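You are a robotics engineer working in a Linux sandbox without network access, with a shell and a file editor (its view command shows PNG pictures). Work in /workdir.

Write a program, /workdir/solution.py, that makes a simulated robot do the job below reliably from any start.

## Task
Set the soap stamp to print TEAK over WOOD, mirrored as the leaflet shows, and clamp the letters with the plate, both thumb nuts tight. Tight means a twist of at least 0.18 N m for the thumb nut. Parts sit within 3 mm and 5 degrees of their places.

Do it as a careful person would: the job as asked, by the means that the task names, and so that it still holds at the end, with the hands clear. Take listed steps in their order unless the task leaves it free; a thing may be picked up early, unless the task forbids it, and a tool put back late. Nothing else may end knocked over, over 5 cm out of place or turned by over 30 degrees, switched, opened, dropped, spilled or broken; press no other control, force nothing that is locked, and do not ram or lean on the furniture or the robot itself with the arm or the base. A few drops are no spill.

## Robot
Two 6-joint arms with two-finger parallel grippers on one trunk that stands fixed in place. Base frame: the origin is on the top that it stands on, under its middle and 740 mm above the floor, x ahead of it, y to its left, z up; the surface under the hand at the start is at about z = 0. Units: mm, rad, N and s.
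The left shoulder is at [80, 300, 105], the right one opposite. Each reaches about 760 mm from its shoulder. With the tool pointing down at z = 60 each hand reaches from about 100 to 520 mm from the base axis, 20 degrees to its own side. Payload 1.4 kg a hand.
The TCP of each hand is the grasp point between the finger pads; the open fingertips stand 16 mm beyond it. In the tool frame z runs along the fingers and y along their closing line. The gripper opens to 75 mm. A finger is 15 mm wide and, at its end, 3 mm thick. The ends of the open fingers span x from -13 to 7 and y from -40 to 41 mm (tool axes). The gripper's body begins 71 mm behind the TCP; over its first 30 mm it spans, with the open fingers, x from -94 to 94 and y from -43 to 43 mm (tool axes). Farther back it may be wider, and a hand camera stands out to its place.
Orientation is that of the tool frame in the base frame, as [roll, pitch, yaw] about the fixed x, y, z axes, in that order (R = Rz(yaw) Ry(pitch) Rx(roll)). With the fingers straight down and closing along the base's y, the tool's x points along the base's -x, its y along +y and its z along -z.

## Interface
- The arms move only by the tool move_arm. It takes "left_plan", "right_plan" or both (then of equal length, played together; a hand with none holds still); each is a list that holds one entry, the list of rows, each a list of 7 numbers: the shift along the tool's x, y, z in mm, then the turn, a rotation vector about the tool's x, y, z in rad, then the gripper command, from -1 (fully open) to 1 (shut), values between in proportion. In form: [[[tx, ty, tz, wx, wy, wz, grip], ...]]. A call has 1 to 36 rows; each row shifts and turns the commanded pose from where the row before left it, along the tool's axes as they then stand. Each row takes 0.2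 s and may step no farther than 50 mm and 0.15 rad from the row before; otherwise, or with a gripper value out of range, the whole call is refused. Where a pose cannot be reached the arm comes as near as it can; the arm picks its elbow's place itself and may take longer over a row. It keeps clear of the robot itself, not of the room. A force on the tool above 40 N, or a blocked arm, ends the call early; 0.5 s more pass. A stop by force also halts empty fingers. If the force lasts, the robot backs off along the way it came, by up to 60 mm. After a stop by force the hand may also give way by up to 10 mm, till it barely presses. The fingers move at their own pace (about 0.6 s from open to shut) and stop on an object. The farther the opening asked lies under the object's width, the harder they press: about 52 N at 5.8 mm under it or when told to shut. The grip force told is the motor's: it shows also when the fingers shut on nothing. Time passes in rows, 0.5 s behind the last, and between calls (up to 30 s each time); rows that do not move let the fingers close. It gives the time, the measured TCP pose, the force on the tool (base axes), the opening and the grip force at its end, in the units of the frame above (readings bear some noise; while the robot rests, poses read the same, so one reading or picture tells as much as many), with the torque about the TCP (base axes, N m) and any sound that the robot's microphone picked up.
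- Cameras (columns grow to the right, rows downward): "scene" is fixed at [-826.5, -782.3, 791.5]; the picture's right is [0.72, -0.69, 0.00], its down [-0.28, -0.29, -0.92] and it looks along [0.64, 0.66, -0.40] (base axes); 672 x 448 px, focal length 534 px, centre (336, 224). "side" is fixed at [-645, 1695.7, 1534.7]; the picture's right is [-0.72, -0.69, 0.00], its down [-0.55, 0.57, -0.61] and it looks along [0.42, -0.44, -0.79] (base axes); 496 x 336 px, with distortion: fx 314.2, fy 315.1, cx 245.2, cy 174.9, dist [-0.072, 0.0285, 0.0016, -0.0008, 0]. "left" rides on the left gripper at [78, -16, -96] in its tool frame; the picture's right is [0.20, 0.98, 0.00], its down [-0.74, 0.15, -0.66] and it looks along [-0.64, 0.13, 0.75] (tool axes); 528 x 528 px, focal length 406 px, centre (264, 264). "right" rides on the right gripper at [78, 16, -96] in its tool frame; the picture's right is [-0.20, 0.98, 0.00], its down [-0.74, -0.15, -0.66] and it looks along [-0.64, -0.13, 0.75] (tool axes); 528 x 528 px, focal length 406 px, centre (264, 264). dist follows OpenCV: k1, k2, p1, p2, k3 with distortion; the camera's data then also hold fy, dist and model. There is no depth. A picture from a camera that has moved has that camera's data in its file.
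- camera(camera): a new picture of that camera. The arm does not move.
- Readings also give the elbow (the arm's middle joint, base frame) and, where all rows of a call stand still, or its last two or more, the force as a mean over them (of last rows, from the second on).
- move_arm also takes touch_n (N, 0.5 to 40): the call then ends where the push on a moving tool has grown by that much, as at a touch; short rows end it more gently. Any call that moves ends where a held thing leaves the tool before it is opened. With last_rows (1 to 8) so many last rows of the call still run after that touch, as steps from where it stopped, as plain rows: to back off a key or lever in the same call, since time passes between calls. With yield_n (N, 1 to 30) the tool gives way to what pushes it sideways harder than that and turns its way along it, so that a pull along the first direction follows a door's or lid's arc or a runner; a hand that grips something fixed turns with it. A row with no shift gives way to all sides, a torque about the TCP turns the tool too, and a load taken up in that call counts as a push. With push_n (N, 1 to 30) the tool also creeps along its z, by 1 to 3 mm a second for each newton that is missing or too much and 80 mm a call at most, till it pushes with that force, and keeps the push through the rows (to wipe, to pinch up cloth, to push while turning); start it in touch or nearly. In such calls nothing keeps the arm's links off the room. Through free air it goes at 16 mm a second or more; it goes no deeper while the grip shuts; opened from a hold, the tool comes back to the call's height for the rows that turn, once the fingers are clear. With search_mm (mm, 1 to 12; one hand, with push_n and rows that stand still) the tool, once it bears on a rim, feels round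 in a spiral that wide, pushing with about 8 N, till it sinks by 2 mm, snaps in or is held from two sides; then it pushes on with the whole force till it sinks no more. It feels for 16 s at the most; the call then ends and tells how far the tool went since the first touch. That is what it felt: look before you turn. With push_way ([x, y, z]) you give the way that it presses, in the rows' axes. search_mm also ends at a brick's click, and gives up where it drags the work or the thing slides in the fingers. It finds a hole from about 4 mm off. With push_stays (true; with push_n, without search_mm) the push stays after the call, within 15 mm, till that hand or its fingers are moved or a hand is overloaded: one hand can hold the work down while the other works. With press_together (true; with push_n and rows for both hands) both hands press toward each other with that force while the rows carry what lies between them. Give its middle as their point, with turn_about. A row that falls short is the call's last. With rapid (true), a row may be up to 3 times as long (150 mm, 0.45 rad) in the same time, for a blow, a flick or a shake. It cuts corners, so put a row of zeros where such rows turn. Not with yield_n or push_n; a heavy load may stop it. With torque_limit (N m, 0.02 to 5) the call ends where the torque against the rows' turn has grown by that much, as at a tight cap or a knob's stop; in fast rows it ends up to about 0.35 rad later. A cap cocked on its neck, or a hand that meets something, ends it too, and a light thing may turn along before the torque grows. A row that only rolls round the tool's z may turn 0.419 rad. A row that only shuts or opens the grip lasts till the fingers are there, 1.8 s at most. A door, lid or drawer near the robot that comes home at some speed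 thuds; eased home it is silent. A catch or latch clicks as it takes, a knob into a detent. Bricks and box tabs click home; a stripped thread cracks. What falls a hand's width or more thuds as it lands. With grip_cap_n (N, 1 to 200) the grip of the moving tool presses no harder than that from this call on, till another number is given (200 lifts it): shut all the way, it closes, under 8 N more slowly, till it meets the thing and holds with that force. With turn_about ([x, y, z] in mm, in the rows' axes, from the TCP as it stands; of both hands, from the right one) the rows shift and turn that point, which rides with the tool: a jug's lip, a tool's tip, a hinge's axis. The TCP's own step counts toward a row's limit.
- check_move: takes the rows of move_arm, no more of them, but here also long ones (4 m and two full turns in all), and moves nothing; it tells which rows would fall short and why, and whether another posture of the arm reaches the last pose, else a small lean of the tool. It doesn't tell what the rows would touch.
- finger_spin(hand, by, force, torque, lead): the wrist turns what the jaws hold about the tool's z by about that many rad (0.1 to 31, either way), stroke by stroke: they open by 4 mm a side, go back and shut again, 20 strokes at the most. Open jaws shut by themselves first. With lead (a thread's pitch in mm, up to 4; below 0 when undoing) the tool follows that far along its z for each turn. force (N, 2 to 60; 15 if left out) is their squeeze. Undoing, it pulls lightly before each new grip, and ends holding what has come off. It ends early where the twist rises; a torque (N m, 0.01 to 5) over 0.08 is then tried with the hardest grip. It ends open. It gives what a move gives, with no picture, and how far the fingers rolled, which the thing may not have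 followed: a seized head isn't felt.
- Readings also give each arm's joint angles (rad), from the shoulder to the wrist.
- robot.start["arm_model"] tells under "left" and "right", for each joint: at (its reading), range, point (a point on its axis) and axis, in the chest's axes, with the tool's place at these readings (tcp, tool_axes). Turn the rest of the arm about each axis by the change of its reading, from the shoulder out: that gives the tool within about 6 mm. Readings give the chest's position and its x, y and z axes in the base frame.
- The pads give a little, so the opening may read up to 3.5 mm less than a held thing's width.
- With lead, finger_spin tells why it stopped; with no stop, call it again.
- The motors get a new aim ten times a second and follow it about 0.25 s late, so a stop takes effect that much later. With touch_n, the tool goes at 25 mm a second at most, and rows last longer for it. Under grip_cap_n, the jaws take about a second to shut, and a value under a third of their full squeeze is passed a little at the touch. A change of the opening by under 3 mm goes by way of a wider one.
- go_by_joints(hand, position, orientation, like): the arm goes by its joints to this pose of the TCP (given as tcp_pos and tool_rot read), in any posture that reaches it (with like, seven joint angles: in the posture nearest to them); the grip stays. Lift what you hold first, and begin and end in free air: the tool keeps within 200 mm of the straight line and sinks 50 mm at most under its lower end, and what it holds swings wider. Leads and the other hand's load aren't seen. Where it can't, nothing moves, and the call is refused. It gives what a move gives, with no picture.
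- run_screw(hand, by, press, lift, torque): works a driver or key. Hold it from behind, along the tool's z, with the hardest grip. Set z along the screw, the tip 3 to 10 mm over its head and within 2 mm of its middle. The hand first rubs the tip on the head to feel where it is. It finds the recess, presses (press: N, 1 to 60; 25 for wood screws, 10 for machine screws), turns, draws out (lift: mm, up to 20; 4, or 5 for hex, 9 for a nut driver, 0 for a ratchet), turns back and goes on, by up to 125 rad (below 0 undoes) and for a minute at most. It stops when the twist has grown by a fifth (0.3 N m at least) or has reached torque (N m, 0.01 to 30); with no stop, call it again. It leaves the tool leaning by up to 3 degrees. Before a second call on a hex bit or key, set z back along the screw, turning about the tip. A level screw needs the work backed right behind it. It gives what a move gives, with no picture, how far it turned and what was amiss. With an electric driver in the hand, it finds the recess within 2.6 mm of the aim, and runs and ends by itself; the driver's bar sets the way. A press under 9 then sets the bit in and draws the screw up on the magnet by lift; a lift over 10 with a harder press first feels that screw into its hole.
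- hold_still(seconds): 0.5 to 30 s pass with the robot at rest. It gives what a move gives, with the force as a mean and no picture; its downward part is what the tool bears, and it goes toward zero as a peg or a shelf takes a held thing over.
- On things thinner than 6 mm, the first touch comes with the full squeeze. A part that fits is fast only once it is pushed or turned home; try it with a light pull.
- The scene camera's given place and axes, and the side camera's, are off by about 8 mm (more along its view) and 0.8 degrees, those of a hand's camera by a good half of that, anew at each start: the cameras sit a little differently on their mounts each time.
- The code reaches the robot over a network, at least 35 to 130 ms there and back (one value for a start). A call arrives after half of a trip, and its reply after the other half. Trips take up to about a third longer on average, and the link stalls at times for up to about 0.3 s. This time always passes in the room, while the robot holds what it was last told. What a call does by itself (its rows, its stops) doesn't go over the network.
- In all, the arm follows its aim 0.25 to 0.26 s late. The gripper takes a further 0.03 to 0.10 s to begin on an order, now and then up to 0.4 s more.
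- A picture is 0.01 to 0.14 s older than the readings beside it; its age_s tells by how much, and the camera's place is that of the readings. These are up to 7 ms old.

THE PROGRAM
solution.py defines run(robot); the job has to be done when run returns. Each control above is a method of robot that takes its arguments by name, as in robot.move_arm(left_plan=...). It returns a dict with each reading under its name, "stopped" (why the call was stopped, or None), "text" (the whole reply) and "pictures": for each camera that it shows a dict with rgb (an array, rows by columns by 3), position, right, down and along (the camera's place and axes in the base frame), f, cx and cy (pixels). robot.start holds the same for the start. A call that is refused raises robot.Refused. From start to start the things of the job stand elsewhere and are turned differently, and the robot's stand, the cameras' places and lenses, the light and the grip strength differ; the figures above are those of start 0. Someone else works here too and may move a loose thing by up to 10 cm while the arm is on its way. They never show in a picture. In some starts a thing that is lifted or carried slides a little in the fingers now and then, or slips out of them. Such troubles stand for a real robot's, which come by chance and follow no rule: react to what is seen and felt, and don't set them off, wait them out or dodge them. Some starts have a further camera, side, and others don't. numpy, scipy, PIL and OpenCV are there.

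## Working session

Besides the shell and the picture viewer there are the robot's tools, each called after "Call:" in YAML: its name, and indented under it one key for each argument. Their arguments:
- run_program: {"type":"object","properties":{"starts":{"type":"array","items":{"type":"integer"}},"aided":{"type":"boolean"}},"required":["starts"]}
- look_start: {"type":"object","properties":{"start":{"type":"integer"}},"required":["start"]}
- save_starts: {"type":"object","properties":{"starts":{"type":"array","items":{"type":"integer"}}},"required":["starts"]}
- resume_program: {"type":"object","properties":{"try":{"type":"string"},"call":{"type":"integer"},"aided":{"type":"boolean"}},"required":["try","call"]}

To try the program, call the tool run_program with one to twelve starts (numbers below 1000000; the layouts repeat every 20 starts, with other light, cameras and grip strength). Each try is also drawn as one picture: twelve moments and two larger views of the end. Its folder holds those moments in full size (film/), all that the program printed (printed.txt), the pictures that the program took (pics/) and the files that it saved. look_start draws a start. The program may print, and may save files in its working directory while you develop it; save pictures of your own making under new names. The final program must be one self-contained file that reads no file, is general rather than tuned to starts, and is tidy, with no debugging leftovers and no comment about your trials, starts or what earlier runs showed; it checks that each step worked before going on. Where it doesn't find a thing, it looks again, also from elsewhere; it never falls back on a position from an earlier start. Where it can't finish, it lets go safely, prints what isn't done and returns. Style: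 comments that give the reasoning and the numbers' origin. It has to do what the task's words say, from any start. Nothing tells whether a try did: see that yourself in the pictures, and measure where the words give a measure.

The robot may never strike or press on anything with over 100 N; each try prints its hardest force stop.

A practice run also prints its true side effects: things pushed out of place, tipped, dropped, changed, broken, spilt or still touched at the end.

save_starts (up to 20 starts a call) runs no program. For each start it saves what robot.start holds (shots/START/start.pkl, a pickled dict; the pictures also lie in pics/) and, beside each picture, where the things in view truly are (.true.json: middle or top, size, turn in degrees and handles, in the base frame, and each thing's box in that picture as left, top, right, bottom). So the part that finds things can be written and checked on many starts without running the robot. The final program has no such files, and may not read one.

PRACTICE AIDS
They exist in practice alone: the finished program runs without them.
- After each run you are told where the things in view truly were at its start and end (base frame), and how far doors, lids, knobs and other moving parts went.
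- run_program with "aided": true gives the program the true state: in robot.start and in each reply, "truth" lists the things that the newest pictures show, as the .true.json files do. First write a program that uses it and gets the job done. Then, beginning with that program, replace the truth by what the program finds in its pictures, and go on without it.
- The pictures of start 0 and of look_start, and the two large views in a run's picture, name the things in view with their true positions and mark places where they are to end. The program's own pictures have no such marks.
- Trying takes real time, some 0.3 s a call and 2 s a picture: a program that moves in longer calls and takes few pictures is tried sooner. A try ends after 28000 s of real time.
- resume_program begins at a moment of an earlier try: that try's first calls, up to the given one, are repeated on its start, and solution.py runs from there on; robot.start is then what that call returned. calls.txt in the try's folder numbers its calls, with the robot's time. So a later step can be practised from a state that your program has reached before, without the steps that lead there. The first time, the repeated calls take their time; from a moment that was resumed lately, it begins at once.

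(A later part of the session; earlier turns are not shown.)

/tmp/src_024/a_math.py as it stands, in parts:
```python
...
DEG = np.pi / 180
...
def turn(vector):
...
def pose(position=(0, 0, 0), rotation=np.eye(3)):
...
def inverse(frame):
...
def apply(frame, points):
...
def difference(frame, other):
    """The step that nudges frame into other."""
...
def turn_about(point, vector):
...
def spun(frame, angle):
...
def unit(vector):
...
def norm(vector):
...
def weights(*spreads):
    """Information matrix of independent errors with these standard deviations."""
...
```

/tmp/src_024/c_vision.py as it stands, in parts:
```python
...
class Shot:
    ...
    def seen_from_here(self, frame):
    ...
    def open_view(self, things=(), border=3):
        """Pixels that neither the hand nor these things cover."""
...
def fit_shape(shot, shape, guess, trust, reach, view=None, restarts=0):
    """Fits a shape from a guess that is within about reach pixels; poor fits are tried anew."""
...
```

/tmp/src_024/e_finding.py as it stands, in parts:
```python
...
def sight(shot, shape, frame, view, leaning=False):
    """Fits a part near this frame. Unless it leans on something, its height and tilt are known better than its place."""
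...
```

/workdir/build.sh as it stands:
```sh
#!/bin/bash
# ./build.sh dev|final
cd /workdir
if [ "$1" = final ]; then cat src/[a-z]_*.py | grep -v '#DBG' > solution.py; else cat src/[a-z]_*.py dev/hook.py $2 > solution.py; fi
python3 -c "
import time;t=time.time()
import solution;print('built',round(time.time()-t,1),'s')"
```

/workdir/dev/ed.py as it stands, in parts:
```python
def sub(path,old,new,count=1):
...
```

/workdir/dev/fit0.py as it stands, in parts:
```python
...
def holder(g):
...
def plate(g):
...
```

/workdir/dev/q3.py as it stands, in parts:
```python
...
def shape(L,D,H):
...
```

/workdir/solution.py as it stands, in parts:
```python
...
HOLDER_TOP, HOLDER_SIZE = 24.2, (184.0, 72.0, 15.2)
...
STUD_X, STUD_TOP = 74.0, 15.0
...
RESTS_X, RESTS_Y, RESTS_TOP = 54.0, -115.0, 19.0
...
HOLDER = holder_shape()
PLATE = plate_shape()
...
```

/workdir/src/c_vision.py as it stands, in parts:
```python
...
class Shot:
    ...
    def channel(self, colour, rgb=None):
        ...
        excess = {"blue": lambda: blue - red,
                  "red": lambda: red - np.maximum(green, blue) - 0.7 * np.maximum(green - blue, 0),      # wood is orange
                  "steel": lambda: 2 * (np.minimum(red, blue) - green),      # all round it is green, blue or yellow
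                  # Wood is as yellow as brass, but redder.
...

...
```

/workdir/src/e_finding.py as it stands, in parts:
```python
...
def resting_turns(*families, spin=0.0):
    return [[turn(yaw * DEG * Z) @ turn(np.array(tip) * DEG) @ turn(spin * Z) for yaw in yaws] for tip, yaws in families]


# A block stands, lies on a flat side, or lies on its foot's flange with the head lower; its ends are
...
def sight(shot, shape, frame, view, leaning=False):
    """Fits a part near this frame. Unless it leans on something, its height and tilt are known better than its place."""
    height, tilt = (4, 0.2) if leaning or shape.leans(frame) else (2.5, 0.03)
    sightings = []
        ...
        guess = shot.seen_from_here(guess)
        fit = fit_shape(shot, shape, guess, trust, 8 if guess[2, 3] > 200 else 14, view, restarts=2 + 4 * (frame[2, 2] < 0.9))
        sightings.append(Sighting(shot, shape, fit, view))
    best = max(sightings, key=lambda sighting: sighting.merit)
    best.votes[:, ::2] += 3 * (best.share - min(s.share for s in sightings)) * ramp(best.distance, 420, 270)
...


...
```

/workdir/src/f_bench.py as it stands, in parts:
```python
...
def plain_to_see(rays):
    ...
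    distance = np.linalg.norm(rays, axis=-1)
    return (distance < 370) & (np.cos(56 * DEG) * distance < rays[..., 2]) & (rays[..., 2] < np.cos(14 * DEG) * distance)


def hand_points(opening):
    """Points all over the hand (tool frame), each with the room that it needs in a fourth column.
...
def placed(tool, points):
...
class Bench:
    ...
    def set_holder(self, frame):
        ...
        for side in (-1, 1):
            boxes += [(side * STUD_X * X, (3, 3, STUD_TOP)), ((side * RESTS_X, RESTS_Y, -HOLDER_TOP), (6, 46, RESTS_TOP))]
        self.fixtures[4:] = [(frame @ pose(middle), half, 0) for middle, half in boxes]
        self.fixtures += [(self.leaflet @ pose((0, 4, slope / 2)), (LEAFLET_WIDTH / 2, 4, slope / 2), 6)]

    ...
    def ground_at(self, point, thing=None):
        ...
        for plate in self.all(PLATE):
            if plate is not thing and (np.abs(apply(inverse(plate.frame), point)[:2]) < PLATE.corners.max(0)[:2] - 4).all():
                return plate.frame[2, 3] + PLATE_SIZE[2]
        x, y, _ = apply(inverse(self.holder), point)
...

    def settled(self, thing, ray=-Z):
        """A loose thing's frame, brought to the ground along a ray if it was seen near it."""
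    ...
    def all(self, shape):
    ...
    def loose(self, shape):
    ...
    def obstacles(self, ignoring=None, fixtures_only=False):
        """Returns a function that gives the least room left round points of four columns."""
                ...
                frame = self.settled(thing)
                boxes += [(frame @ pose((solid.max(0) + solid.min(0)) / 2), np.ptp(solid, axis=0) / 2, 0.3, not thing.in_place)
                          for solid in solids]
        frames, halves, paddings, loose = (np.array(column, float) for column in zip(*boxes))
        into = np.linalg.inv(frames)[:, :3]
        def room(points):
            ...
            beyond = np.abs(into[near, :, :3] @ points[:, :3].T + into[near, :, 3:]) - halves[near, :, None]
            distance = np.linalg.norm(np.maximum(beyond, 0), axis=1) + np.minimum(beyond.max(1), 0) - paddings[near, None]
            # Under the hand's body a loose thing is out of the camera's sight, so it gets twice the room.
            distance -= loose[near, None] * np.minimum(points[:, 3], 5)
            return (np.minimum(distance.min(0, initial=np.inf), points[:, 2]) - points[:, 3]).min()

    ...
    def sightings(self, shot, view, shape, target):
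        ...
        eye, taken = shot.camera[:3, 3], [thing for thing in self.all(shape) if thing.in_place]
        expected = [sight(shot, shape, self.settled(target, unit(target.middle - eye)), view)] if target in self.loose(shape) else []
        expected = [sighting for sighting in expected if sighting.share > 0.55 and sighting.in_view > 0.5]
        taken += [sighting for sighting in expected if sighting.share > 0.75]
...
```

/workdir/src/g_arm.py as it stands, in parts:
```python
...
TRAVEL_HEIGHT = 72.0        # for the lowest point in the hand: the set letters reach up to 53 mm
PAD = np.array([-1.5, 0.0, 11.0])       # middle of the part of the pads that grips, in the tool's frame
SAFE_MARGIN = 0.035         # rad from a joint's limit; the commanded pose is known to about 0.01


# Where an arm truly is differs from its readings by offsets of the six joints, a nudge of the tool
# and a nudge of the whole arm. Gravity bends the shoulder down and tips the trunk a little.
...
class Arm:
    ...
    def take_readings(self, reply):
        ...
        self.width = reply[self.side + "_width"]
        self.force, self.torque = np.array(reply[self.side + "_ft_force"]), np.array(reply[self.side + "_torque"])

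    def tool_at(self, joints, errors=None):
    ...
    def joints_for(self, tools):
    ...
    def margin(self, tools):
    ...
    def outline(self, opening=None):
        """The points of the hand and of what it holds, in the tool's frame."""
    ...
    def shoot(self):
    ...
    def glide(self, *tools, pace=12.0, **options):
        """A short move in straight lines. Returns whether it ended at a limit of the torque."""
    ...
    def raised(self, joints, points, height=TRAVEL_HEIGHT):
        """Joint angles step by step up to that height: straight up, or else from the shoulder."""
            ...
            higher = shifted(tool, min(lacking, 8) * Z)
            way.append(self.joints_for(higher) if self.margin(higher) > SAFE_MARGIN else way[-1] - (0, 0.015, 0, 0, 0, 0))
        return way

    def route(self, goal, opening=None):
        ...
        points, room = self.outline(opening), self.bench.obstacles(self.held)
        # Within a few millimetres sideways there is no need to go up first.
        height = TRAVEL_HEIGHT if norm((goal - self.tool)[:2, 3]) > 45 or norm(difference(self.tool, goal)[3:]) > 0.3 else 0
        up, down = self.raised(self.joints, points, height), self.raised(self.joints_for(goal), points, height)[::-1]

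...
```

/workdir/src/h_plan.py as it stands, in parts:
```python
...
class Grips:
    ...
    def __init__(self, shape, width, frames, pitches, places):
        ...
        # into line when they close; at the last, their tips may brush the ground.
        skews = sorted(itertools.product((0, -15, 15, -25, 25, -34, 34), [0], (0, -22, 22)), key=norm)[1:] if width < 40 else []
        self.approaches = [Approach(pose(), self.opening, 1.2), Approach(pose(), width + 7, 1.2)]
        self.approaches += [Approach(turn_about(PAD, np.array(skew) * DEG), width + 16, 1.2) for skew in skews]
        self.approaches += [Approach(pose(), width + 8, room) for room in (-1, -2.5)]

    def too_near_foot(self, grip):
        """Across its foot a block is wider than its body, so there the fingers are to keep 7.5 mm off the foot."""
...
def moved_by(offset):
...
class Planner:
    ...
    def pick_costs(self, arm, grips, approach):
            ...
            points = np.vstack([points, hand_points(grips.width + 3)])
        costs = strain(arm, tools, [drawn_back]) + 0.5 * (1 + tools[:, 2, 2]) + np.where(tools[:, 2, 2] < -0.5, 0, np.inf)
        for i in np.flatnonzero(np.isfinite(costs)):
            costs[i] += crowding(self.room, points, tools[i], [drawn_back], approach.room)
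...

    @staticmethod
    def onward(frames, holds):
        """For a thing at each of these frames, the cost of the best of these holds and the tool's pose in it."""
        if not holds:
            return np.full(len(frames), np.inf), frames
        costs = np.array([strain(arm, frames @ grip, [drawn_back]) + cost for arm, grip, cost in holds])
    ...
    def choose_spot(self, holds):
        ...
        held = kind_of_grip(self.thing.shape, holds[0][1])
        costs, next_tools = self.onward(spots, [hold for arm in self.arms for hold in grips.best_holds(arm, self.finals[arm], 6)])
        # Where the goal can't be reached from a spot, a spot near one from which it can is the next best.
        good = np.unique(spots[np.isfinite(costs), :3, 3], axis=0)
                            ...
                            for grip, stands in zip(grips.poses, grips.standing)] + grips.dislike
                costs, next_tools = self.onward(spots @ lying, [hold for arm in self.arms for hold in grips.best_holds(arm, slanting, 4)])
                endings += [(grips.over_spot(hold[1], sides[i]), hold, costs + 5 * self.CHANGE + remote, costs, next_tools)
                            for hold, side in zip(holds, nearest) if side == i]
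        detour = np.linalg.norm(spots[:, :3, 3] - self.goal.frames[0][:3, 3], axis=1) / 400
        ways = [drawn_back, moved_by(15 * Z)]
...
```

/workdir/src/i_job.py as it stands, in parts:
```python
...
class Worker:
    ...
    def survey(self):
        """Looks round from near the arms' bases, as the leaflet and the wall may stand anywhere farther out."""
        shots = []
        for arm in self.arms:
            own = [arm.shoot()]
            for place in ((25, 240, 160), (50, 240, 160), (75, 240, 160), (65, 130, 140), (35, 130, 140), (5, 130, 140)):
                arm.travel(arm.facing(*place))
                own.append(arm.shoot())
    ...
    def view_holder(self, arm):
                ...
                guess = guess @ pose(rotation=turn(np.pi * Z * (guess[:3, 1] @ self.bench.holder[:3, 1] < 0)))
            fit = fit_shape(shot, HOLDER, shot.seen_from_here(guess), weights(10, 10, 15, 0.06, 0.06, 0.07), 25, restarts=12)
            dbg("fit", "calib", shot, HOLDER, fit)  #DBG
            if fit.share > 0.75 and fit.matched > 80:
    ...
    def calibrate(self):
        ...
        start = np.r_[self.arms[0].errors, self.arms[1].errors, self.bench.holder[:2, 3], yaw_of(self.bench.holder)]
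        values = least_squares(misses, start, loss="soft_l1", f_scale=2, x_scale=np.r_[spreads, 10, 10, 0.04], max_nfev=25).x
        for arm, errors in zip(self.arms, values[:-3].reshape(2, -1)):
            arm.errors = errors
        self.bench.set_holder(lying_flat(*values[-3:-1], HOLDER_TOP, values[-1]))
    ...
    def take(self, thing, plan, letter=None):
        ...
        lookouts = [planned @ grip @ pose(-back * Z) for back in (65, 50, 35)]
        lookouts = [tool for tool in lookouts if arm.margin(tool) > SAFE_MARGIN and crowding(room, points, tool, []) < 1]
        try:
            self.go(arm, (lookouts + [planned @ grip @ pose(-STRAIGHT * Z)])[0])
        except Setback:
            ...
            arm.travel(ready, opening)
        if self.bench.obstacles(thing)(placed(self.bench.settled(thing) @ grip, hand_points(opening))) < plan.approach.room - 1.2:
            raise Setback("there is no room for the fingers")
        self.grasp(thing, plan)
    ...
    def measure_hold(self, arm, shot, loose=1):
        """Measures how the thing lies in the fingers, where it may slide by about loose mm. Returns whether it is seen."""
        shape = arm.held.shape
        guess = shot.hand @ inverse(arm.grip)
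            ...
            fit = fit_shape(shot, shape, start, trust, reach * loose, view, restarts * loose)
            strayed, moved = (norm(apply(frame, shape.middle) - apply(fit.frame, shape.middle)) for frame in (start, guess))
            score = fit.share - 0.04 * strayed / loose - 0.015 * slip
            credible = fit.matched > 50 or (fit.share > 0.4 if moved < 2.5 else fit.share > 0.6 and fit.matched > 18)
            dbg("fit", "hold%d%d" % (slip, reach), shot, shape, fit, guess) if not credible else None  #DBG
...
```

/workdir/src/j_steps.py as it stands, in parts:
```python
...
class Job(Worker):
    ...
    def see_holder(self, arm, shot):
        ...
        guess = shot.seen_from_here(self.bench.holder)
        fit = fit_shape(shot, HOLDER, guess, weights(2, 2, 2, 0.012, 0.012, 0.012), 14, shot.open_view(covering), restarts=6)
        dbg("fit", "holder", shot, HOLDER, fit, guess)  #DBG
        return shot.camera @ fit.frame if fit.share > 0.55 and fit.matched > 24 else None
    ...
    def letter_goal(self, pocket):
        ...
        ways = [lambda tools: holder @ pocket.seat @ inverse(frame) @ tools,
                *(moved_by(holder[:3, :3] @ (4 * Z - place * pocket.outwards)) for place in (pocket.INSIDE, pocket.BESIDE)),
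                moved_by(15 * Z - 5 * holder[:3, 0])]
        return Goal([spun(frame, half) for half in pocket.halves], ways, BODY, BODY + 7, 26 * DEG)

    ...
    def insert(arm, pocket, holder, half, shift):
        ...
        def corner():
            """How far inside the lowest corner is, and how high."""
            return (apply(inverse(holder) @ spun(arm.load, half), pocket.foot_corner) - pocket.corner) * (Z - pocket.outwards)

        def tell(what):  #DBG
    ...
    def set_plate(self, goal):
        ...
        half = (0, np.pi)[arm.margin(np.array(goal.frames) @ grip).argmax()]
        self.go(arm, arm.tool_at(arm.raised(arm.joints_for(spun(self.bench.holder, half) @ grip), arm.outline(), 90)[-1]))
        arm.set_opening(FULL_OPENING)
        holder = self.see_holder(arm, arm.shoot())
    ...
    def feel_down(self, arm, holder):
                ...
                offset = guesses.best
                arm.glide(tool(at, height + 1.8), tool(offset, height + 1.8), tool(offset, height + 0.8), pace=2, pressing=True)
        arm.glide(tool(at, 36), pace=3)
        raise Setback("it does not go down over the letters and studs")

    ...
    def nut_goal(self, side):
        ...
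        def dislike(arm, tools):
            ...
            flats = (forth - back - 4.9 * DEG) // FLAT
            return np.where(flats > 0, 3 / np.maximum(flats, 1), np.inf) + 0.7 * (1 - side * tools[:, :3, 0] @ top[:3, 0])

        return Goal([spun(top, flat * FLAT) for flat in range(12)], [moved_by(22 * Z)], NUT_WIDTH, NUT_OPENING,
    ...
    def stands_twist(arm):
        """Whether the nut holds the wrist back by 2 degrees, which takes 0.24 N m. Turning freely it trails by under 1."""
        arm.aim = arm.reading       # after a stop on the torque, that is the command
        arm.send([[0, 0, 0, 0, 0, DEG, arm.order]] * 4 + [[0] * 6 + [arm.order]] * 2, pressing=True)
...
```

```bash
cd /workdir; rm -rf /tmp/src_025; cp -r src /tmp/src_025; cat > /tmp/tidy1.py <<'EOF'
exec(open('dev/ed.py').read())
s=open('src/a_math.py').read()
open('src/a_math.py','w').write('''"""Sets the soap stamp to print TEAK over WOOD, and clamps the letters with the plate and both thumb nuts.

The arms lie millimetres and degrees from their readings, so they are first calibrated on pictures of
the holder. Each part is found by its colour and fitted by its edges. It is looked at anew before it is
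gripped, measured in the fingers, and brought the last millimetres by feel. A part that lies badly for
its last grip is set down and taken anew, by either hand. Each step checks its work, and is begun anew
after a setback.
"""

'''+s)

sub('src/c_vision.py','''                  "red": lambda: red - np.maximum(green, blue) - 0.7 * np.maximum(green - blue, 0),      # wood is orange
''','''                  # Wood is orange.
                  "red": lambda: red - np.maximum(green, blue) - 0.7 * np.maximum(green - blue, 0),
''')
sub('src/e_finding.py','''    return [[turn(yaw * DEG * Z) @ turn(np.array(tip) * DEG) @ turn(spin * Z) for yaw in yaws] for tip, yaws in families]
''','''    return [[turn(yaw * DEG * Z) @ turn(np.array(tip) * DEG) @ turn(spin * Z) for yaw in yaws]
            for tip, yaws in families]
''')
sub('src/e_finding.py','''    """Fits a part near this frame. Unless it leans on something, its height and tilt are known better than its place."""
''','''    """Fits a part near this frame. Unless it leans, its height and tilt are known better than its place."""
''')
sub('src/e_finding.py','''        fit = fit_shape(shot, shape, guess, trust, 8 if guess[2, 3] > 200 else 14, view, restarts=2 + 4 * (frame[2, 2] < 0.9))
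''','''        fit = fit_shape(shot, shape, guess, trust, 8 if guess[2, 3] > 200 else 14, view,
                        restarts=6 if frame[2, 2] < 0.9 else 2)
''')
sub('src/f_bench.py','''    return (distance < 370) & (np.cos(56 * DEG) * distance < rays[..., 2]) & (rays[..., 2] < np.cos(14 * DEG) * distance)
''','''    steepness = unit(rays)[..., 2]
    return (distance < 370) & (np.cos(56 * DEG) < steepness) & (steepness < np.cos(14 * DEG))
''')
sub('src/f_bench.py','''            boxes += [(side * STUD_X * X, (3, 3, STUD_TOP)), ((side * RESTS_X, RESTS_Y, -HOLDER_TOP), (6, 46, RESTS_TOP))]
''','''            boxes += [(side * STUD_X * X, (3, 3, STUD_TOP)),
                      ((side * RESTS_X, RESTS_Y, -HOLDER_TOP), (6, 46, RESTS_TOP))]
''')
sub('src/f_bench.py','''            if plate is not thing and (np.abs(apply(inverse(plate.frame), point)[:2]) < PLATE.corners.max(0)[:2] - 4).all():
''','''            inside = PLATE.corners.max(0) - np.abs(apply(inverse(plate.frame), point))
            if plate is not thing and inside[:2].min() > 4:
''')
sub('src/f_bench.py','''                boxes += [(frame @ pose((solid.max(0) + solid.min(0)) / 2), np.ptp(solid, axis=0) / 2, 0.3, not thing.in_place)
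                          for solid in solids]
''','''                boxes += [(frame @ pose((solid.max(0) + solid.min(0)) / 2), np.ptp(solid, axis=0) / 2, 0.3,
                           not thing.in_place) for solid in solids]
''')
sub('src/f_bench.py','''            distance = np.linalg.norm(np.maximum(beyond, 0), axis=1) + np.minimum(beyond.max(1), 0) - paddings[near, None]
            # Under the hand's body a loose thing is out of the camera's sight, so it gets twice the room.
            distance -= loose[near, None] * np.minimum(points[:, 3], 5)
''','''            distance = np.linalg.norm(np.maximum(beyond, 0), axis=1) + np.minimum(beyond.max(1), 0)
            # Under the hand's body a loose thing is out of the camera's sight, so it gets twice the room.
            distance -= paddings[near, None] + loose[near, None] * np.minimum(points[:, 3], 5)
''')
sub('src/f_bench.py','''        expected = [sight(shot, shape, self.settled(target, unit(target.middle - eye)), view)] if target in self.loose(shape) else []
''','''        expected = [sight(shot, shape, self.settled(thing, unit(thing.middle - eye)), view)
                    for thing in self.loose(shape) if thing is target]
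''')
sub('src/g_arm.py','''            way.append(self.joints_for(higher) if self.margin(higher) > SAFE_MARGIN else way[-1] - (0, 0.015, 0, 0, 0, 0))
''','''            straight = self.margin(higher) > SAFE_MARGIN
            way.append(self.joints_for(higher) if straight else way[-1] - (0, 0.015, 0, 0, 0, 0))
''')
sub('src/g_arm.py','''        # Within a few millimetres sideways there is no need to go up first.
        height = TRAVEL_HEIGHT if norm((goal - self.tool)[:2, 3]) > 45 or norm(difference(self.tool, goal)[3:]) > 0.3 else 0
''','''        # For a short way with a small turn there is no need to go up first.
        far = norm((goal - self.tool)[:2, 3]) > 45 or norm(difference(self.tool, goal)[3:]) > 0.3
        height = TRAVEL_HEIGHT if far else 0
''')
sub('src/g_arm.py','''        self.force, self.torque = np.array(reply[self.side + "_ft_force"]), np.array(reply[self.side + "_torque"])
''','''        self.force = np.array(reply[self.side + "_ft_force"])
        self.torque = np.array(reply[self.side + "_torque"])  #DBG
''')
sub('src/g_arm.py','''is known to about 0.01


# Where''','''is known to about 0.01

# Where''')
sub('src/h_plan.py','''        skews = sorted(itertools.product((0, -15, 15, -25, 25, -34, 34), [0], (0, -22, 22)), key=norm)[1:] if width < 40 else []
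        self.approaches = [Approach(pose(), self.opening, 1.2), Approach(pose(), width + 7, 1.2)]
        self.approaches += [Approach(turn_about(PAD, np.array(skew) * DEG), width + 16, 1.2) for skew in skews]
''','''        self.approaches = [Approach(pose(), self.opening, 1.2), Approach(pose(), width + 7, 1.2)]
        if shape is not PLATE:
            skews = sorted(itertools.product((0, -15, 15, -25, 25, -34, 34), [0], (0, -22, 22)), key=norm)[1:]
            self.approaches += [Approach(turn_about(PAD, np.array(skew) * DEG), width + 16, 1.2) for skew in skews]
''')
sub('src/h_plan.py','''        costs = strain(arm, tools, [drawn_back]) + 0.5 * (1 + tools[:, 2, 2]) + np.where(tools[:, 2, 2] < -0.5, 0, np.inf)
''','''        downwards = -tools[:, 2, 2]
        costs = strain(arm, tools, [drawn_back]) + np.where(downwards > 0.5, 0.5 * (1 - downwards), np.inf)
''')
sub('src/h_plan.py','''        costs, next_tools = self.onward(spots, [hold for arm in self.arms for hold in grips.best_holds(arm, self.finals[arm], 6)])
''','''        costs, next_tools = self.onward(spots, self.finals, 6)
''')
sub('src/h_plan.py','''                costs, next_tools = self.onward(spots @ lying, [hold for arm in self.arms for hold in grips.best_holds(arm, slanting, 4)])
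                endings += [(grips.over_spot(hold[1], sides[i]), hold, costs + 5 * self.CHANGE + remote, costs, next_tools)
                            for hold, side in zip(holds, nearest) if side == i]
''','''                costs, next_tools = self.onward(spots @ lying, dict.fromkeys(self.arms, slanting), 4)
                rest = costs + 5 * self.CHANGE + remote
                endings += [(grips.over_spot(hold[1], sides[i]), hold, rest, costs, next_tools)
                            for hold, side in zip(holds, nearest) if side == i]
''')
sub('src/h_plan.py','''    @staticmethod
    def onward(frames, holds):
        """For a thing at each of these frames, the cost of the best of these holds and the tool's pose in it."""
        if not holds:
''','''    def onward(self, frames, grip_costs, count):
        """For a thing at each of these frames, the cost of taking it again and the tool's pose for that.

        So many of each arm's cheapest grips are tried.
        """
        holds = [hold for arm in self.arms for hold in self.grips.best_holds(arm, grip_costs[arm], count)]
        if not holds:
''')
sub('src/i_job.py','''        shots = []
        for arm in self.arms:
            own = [arm.shoot()]
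            for place in ((25, 240, 160), (50, 240, 160), (75, 240, 160), (65, 130, 140), (35, 130, 140), (5, 130, 140)):
''','''        places = [(azimuth, 240, 160) for azimuth in (25, 50, 75)] + [(azimuth, 130, 140) for azimuth in (65, 35, 5)]
        shots = []
        for arm in self.arms:
            own = [arm.shoot()]
            for place in places:
''')
sub('src/i_job.py','''            fit = fit_shape(shot, HOLDER, shot.seen_from_here(guess), weights(10, 10, 15, 0.06, 0.06, 0.07), 25, restarts=12)
''','''            trust = weights(10, 10, 15, 0.06, 0.06, 0.07)
            fit = fit_shape(shot, HOLDER, shot.seen_from_here(guess), trust, 25, restarts=12)
''')
sub('src/i_job.py','''        values = least_squares(misses, start, loss="soft_l1", f_scale=2, x_scale=np.r_[spreads, 10, 10, 0.04], max_nfev=25).x
''','''        values = least_squares(misses, start, loss="soft_l1", f_scale=2, x_scale=np.r_[spreads, 10, 10, 0.04],
                               max_nfev=25).x
''')
sub('src/i_job.py','''        lookouts = [tool for tool in lookouts if arm.margin(tool) > SAFE_MARGIN and crowding(room, points, tool, []) < 1]
''','''        lookouts = [tool for tool in lookouts
                    if arm.margin(tool) > SAFE_MARGIN and crowding(room, points, tool, []) < 1]
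''')
sub('src/i_job.py','''        if self.bench.obstacles(thing)(placed(self.bench.settled(thing) @ grip, hand_points(opening))) < plan.approach.room - 1.2:
''','''        gripping = placed(self.bench.settled(thing) @ grip, hand_points(opening))
        if self.bench.obstacles(thing)(gripping) < plan.approach.room - 1.2:
''')
sub('src/i_job.py','''        """Measures how the thing lies in the fingers, where it may slide by about loose mm. Returns whether it is seen."""
''','''        """Measures how the thing lies in the fingers, which it may have slid in by about loose mm.

        Returns whether it is seen.
        """
''')
sub('src/i_job.py','''            strayed, moved = (norm(apply(frame, shape.middle) - apply(fit.frame, shape.middle)) for frame in (start, guess))
''','''            strayed, moved = (norm(apply(frame, shape.middle) - apply(fit.frame, shape.middle))
                              for frame in (start, guess))
''')
sub('src/j_steps.py','''        fit = fit_shape(shot, HOLDER, guess, weights(2, 2, 2, 0.012, 0.012, 0.012), 14, shot.open_view(covering), restarts=6)
''','''        trust = weights(2, 2, 2, 0.012, 0.012, 0.012)
        fit = fit_shape(shot, HOLDER, guess, trust, 14, shot.open_view(covering), restarts=6)
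''')
sub('src/j_steps.py','''                *(moved_by(holder[:3, :3] @ (4 * Z - place * pocket.outwards)) for place in (pocket.INSIDE, pocket.BESIDE)),
''','''                *(moved_by(holder[:3, :3] @ (4 * Z - place * pocket.outwards))
                  for place in (pocket.INSIDE, pocket.BESIDE)),
''')
sub('src/j_steps.py','''            return (apply(inverse(holder) @ spun(arm.load, half), pocket.foot_corner) - pocket.corner) * (Z - pocket.outwards)
''','''            place = apply(inverse(holder) @ spun(arm.load, half), pocket.foot_corner)
            return (place - pocket.corner) * (Z - pocket.outwards)
''')
sub('src/j_steps.py','''        self.go(arm, arm.tool_at(arm.raised(arm.joints_for(spun(self.bench.holder, half) @ grip), arm.outline(), 90)[-1]))
''','''        joints = arm.joints_for(spun(self.bench.holder, half) @ grip)
        self.go(arm, arm.tool_at(arm.raised(joints, arm.outline(), 90)[-1]))
''')
sub('src/j_steps.py','''                arm.glide(tool(at, height + 1.8), tool(offset, height + 1.8), tool(offset, height + 0.8), pace=2, pressing=True)
''','''                arm.glide(tool(at, height + 1.8), tool(offset, height + 1.8), tool(offset, height + 0.8),
                          pace=2, pressing=True)
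''')
sub('src/j_steps.py','''            return np.where(flats > 0, 3 / np.maximum(flats, 1), np.inf) + 0.7 * (1 - side * tools[:, :3, 0] @ top[:3, 0])
''','''            from_beyond = side * tools[:, :3, 0] @ top[:3, 0]
            return np.where(flats > 0, 3 / np.maximum(flats, 1), np.inf) + 0.7 * (1 - from_beyond)
''')
sub('src/j_steps.py','''        """Whether the nut holds the wrist back by 2 degrees, which takes 0.24 N m. Turning freely it trails by under 1."""
''','''        """Whether the nut holds the wrist back by 2 degrees, which takes 0.24 N m. A free one trails by under 1."""
''')
# exactly two blank lines between the files
import glob
fs=sorted(glob.glob('src/[a-z]_*.py'))
for i,f in enumerate(fs):
    s=open(f).read().strip('\n')+'\n'
    open(f,'w').write(s+('\n\n' if i<len(fs)-1 else ''))
EOF
python3 /tmp/tidy1.py && ./build.sh final && awk 'length>120' solution.py; python3 /tmp/unused.py; wc -l solution.py; grep -n "dbg\|DBG\|truth" solution.py; grep -n -B3 -A1 '^# -----' solution.py | grep -v '^--$' | head -120
```

```text
built 0.8 s
[]
undefined {'itertools', 'Rotation', 'np', 'cv2', 'least_squares', 'collections', 'ConvexHull', 'contextlib'}
2407 solution.py
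21-X, Y, Z = np.eye(3)
22-
23-
24:# ----------------------------------------------------------------------------------------------
25-# Poses: 4 x 4 matrices, in mm and rad
26:# ----------------------------------------------------------------------------------------------
27-
96-    return np.diag(1 / np.square(np.array(spreads, float)))
97-
98-
99:# ----------------------------------------------------------------------------------------------
100-# The parts. All sizes were measured in hand-camera pictures.
101-# The holder's frame lies in the middle of its top face: x to the reader's right, y towards the
102-# leaflet. A block's frame lies in the middle of its sole, y towards the top of its letter. The
103-# frames of the plate and of a nut lie in the middle of the underside.
104:# ----------------------------------------------------------------------------------------------
105-
257-            extras=[(polygon(0, 0, COLLAR_RADIUS, 8), 0, COLLAR_HEIGHT - 0.2)])
258-
259-
260:# ----------------------------------------------------------------------------------------------
261-# Pictures
262:# ----------------------------------------------------------------------------------------------
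263-
513-                 [(reach, False) for reach in (50, 35, 20, 10, 5, 3, 2)])
514-
515-
516:# ----------------------------------------------------------------------------------------------
517-# The arms' geometry, from robot.start["arm_model"] taken back to zero angles
518:# ----------------------------------------------------------------------------------------------
519-
558-                     np.pi / 2 - sign * lean, -sign * roll], -1)
559-
560-
561:# ----------------------------------------------------------------------------------------------
562-# Finding the parts in pictures
563:# ----------------------------------------------------------------------------------------------
564-
800-    return sightings
801-
802-
803:# ----------------------------------------------------------------------------------------------
804-# What is known to lie on the bench
805:# ----------------------------------------------------------------------------------------------
806-
1079-                         if spot[2] <= BOARD_TOP and room(ring + np.r_[spot, 0]) > 2.5 for yaw in range(0, 360, 15)])
1080-
1081-
1082:# ----------------------------------------------------------------------------------------------
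1083-# An arm
1084:# ----------------------------------------------------------------------------------------------
1085-
1321-            self.travel(goal)
1322-
1323-
1324:# ----------------------------------------------------------------------------------------------
1325-# Choosing grips, places to change the grip, and points of view
1326:# ----------------------------------------------------------------------------------------------
1327-
1610-    return counts / max(counts.max(), 1)
1611-
1612-
1613:# ----------------------------------------------------------------------------------------------
1614-# Getting to know the bench, and taking and carrying things
1615:# ----------------------------------------------------------------------------------------------
1616-
1978-                arm.lift(60)
1979-
1980-
1981:# ----------------------------------------------------------------------------------------------
1982-# The steps of the leaflet
1983:# ----------------------------------------------------------------------------------------------
1984-
```

```bash
cd /workdir; cat dev/p1.py | head -80; grep -n "onward" dev/*.py
```

```text
def dbg(*a):pass
exec(open('/workdir/dev/lib.py').read())
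def sim(s,seed,flip):
    j=true_job(s,seed,flip);b=j.bench;out=[]
    for a in j.arms: a.reading=a.aim=forward(a.side,a.joints_for(a.facing(-40,170,160)))
    def carry(t,goal,final,name):
        txt=name+('' if t.upright else '~')+':'
        for k in range(5):
            pl=Planner(j.arms,b,t,goal);p=pl.choose_grip()
            if p is None: txt+='NONE(%d,%d)'%tuple(t.middle[:2]);break
            a,g,d=p.arm,p.grip,p.direct;txt+=a.side[0]+('*' if p.approach.opening!=pl.grips.opening else '')
            if a.route(drawn_back(t.frame@g@p.approach.skew),p.approach.opening) is None: txt+='!way'
            if d: break
            c=pl.choose_spot([(a,g,0.)])
            if c[2] is None: txt+='NOSPOT';break
            t.frame=c[2]@inverse(g)
            if t.frame[2,2]>.5: t.frame=lying_flat(*t.frame[:2,3],b.ground_at(t.middle),yaw_of(t.frame))
        else: txt+='LOOP'
        t.frame=b.holder@final;t.in_place=True;out.append(txt)
    for p in j.pockets:
        ts=[t for t in b.loose(BLOCK) if t.letter==p.letter]
        if ts: carry(ts[0],j.letter_goal(p),p.seat,p.letter)
        else: out.append(p.letter+'?')
    carry(b.loose(PLATE)[0],j.plate_goal(),pose(Z),'P')
    for side in(-1,1):
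        if b.loose(NUT): carry(b.loose(NUT)[0],j.nut_goal(side),pose((side*STUD_X,0,6)),'n')
    return ' '.join(out)
seed=int(sys.argv[1])
for s in ([int(x) for x in sys.argv[2].split(',')] if len(sys.argv)>2 else range(20)):
    t=time.time();print(s,sim(s,seed*100+s,seed%2),'%.0fs'%(time.time()-t),flush=True)
```

```bash
cd /workdir; python3 dev/p1.py 1 0,3,8 2>&1 | tail; ./build.sh final; cp solution.py /tmp/final_026.py
```

```text
0 T:r E~:rrl A:rl K:l W:r O:r O:l D? P:r n:l n:r 5s
3 T:r E:l A:r K:l W:l O:r O~:rr D:r P:r n:rl n:r 3s
8 T:l E:ll A:rl K:ll W:l*r O:r O:r D:r P:r n:l n~:rr 6s
built 0.8 s
```

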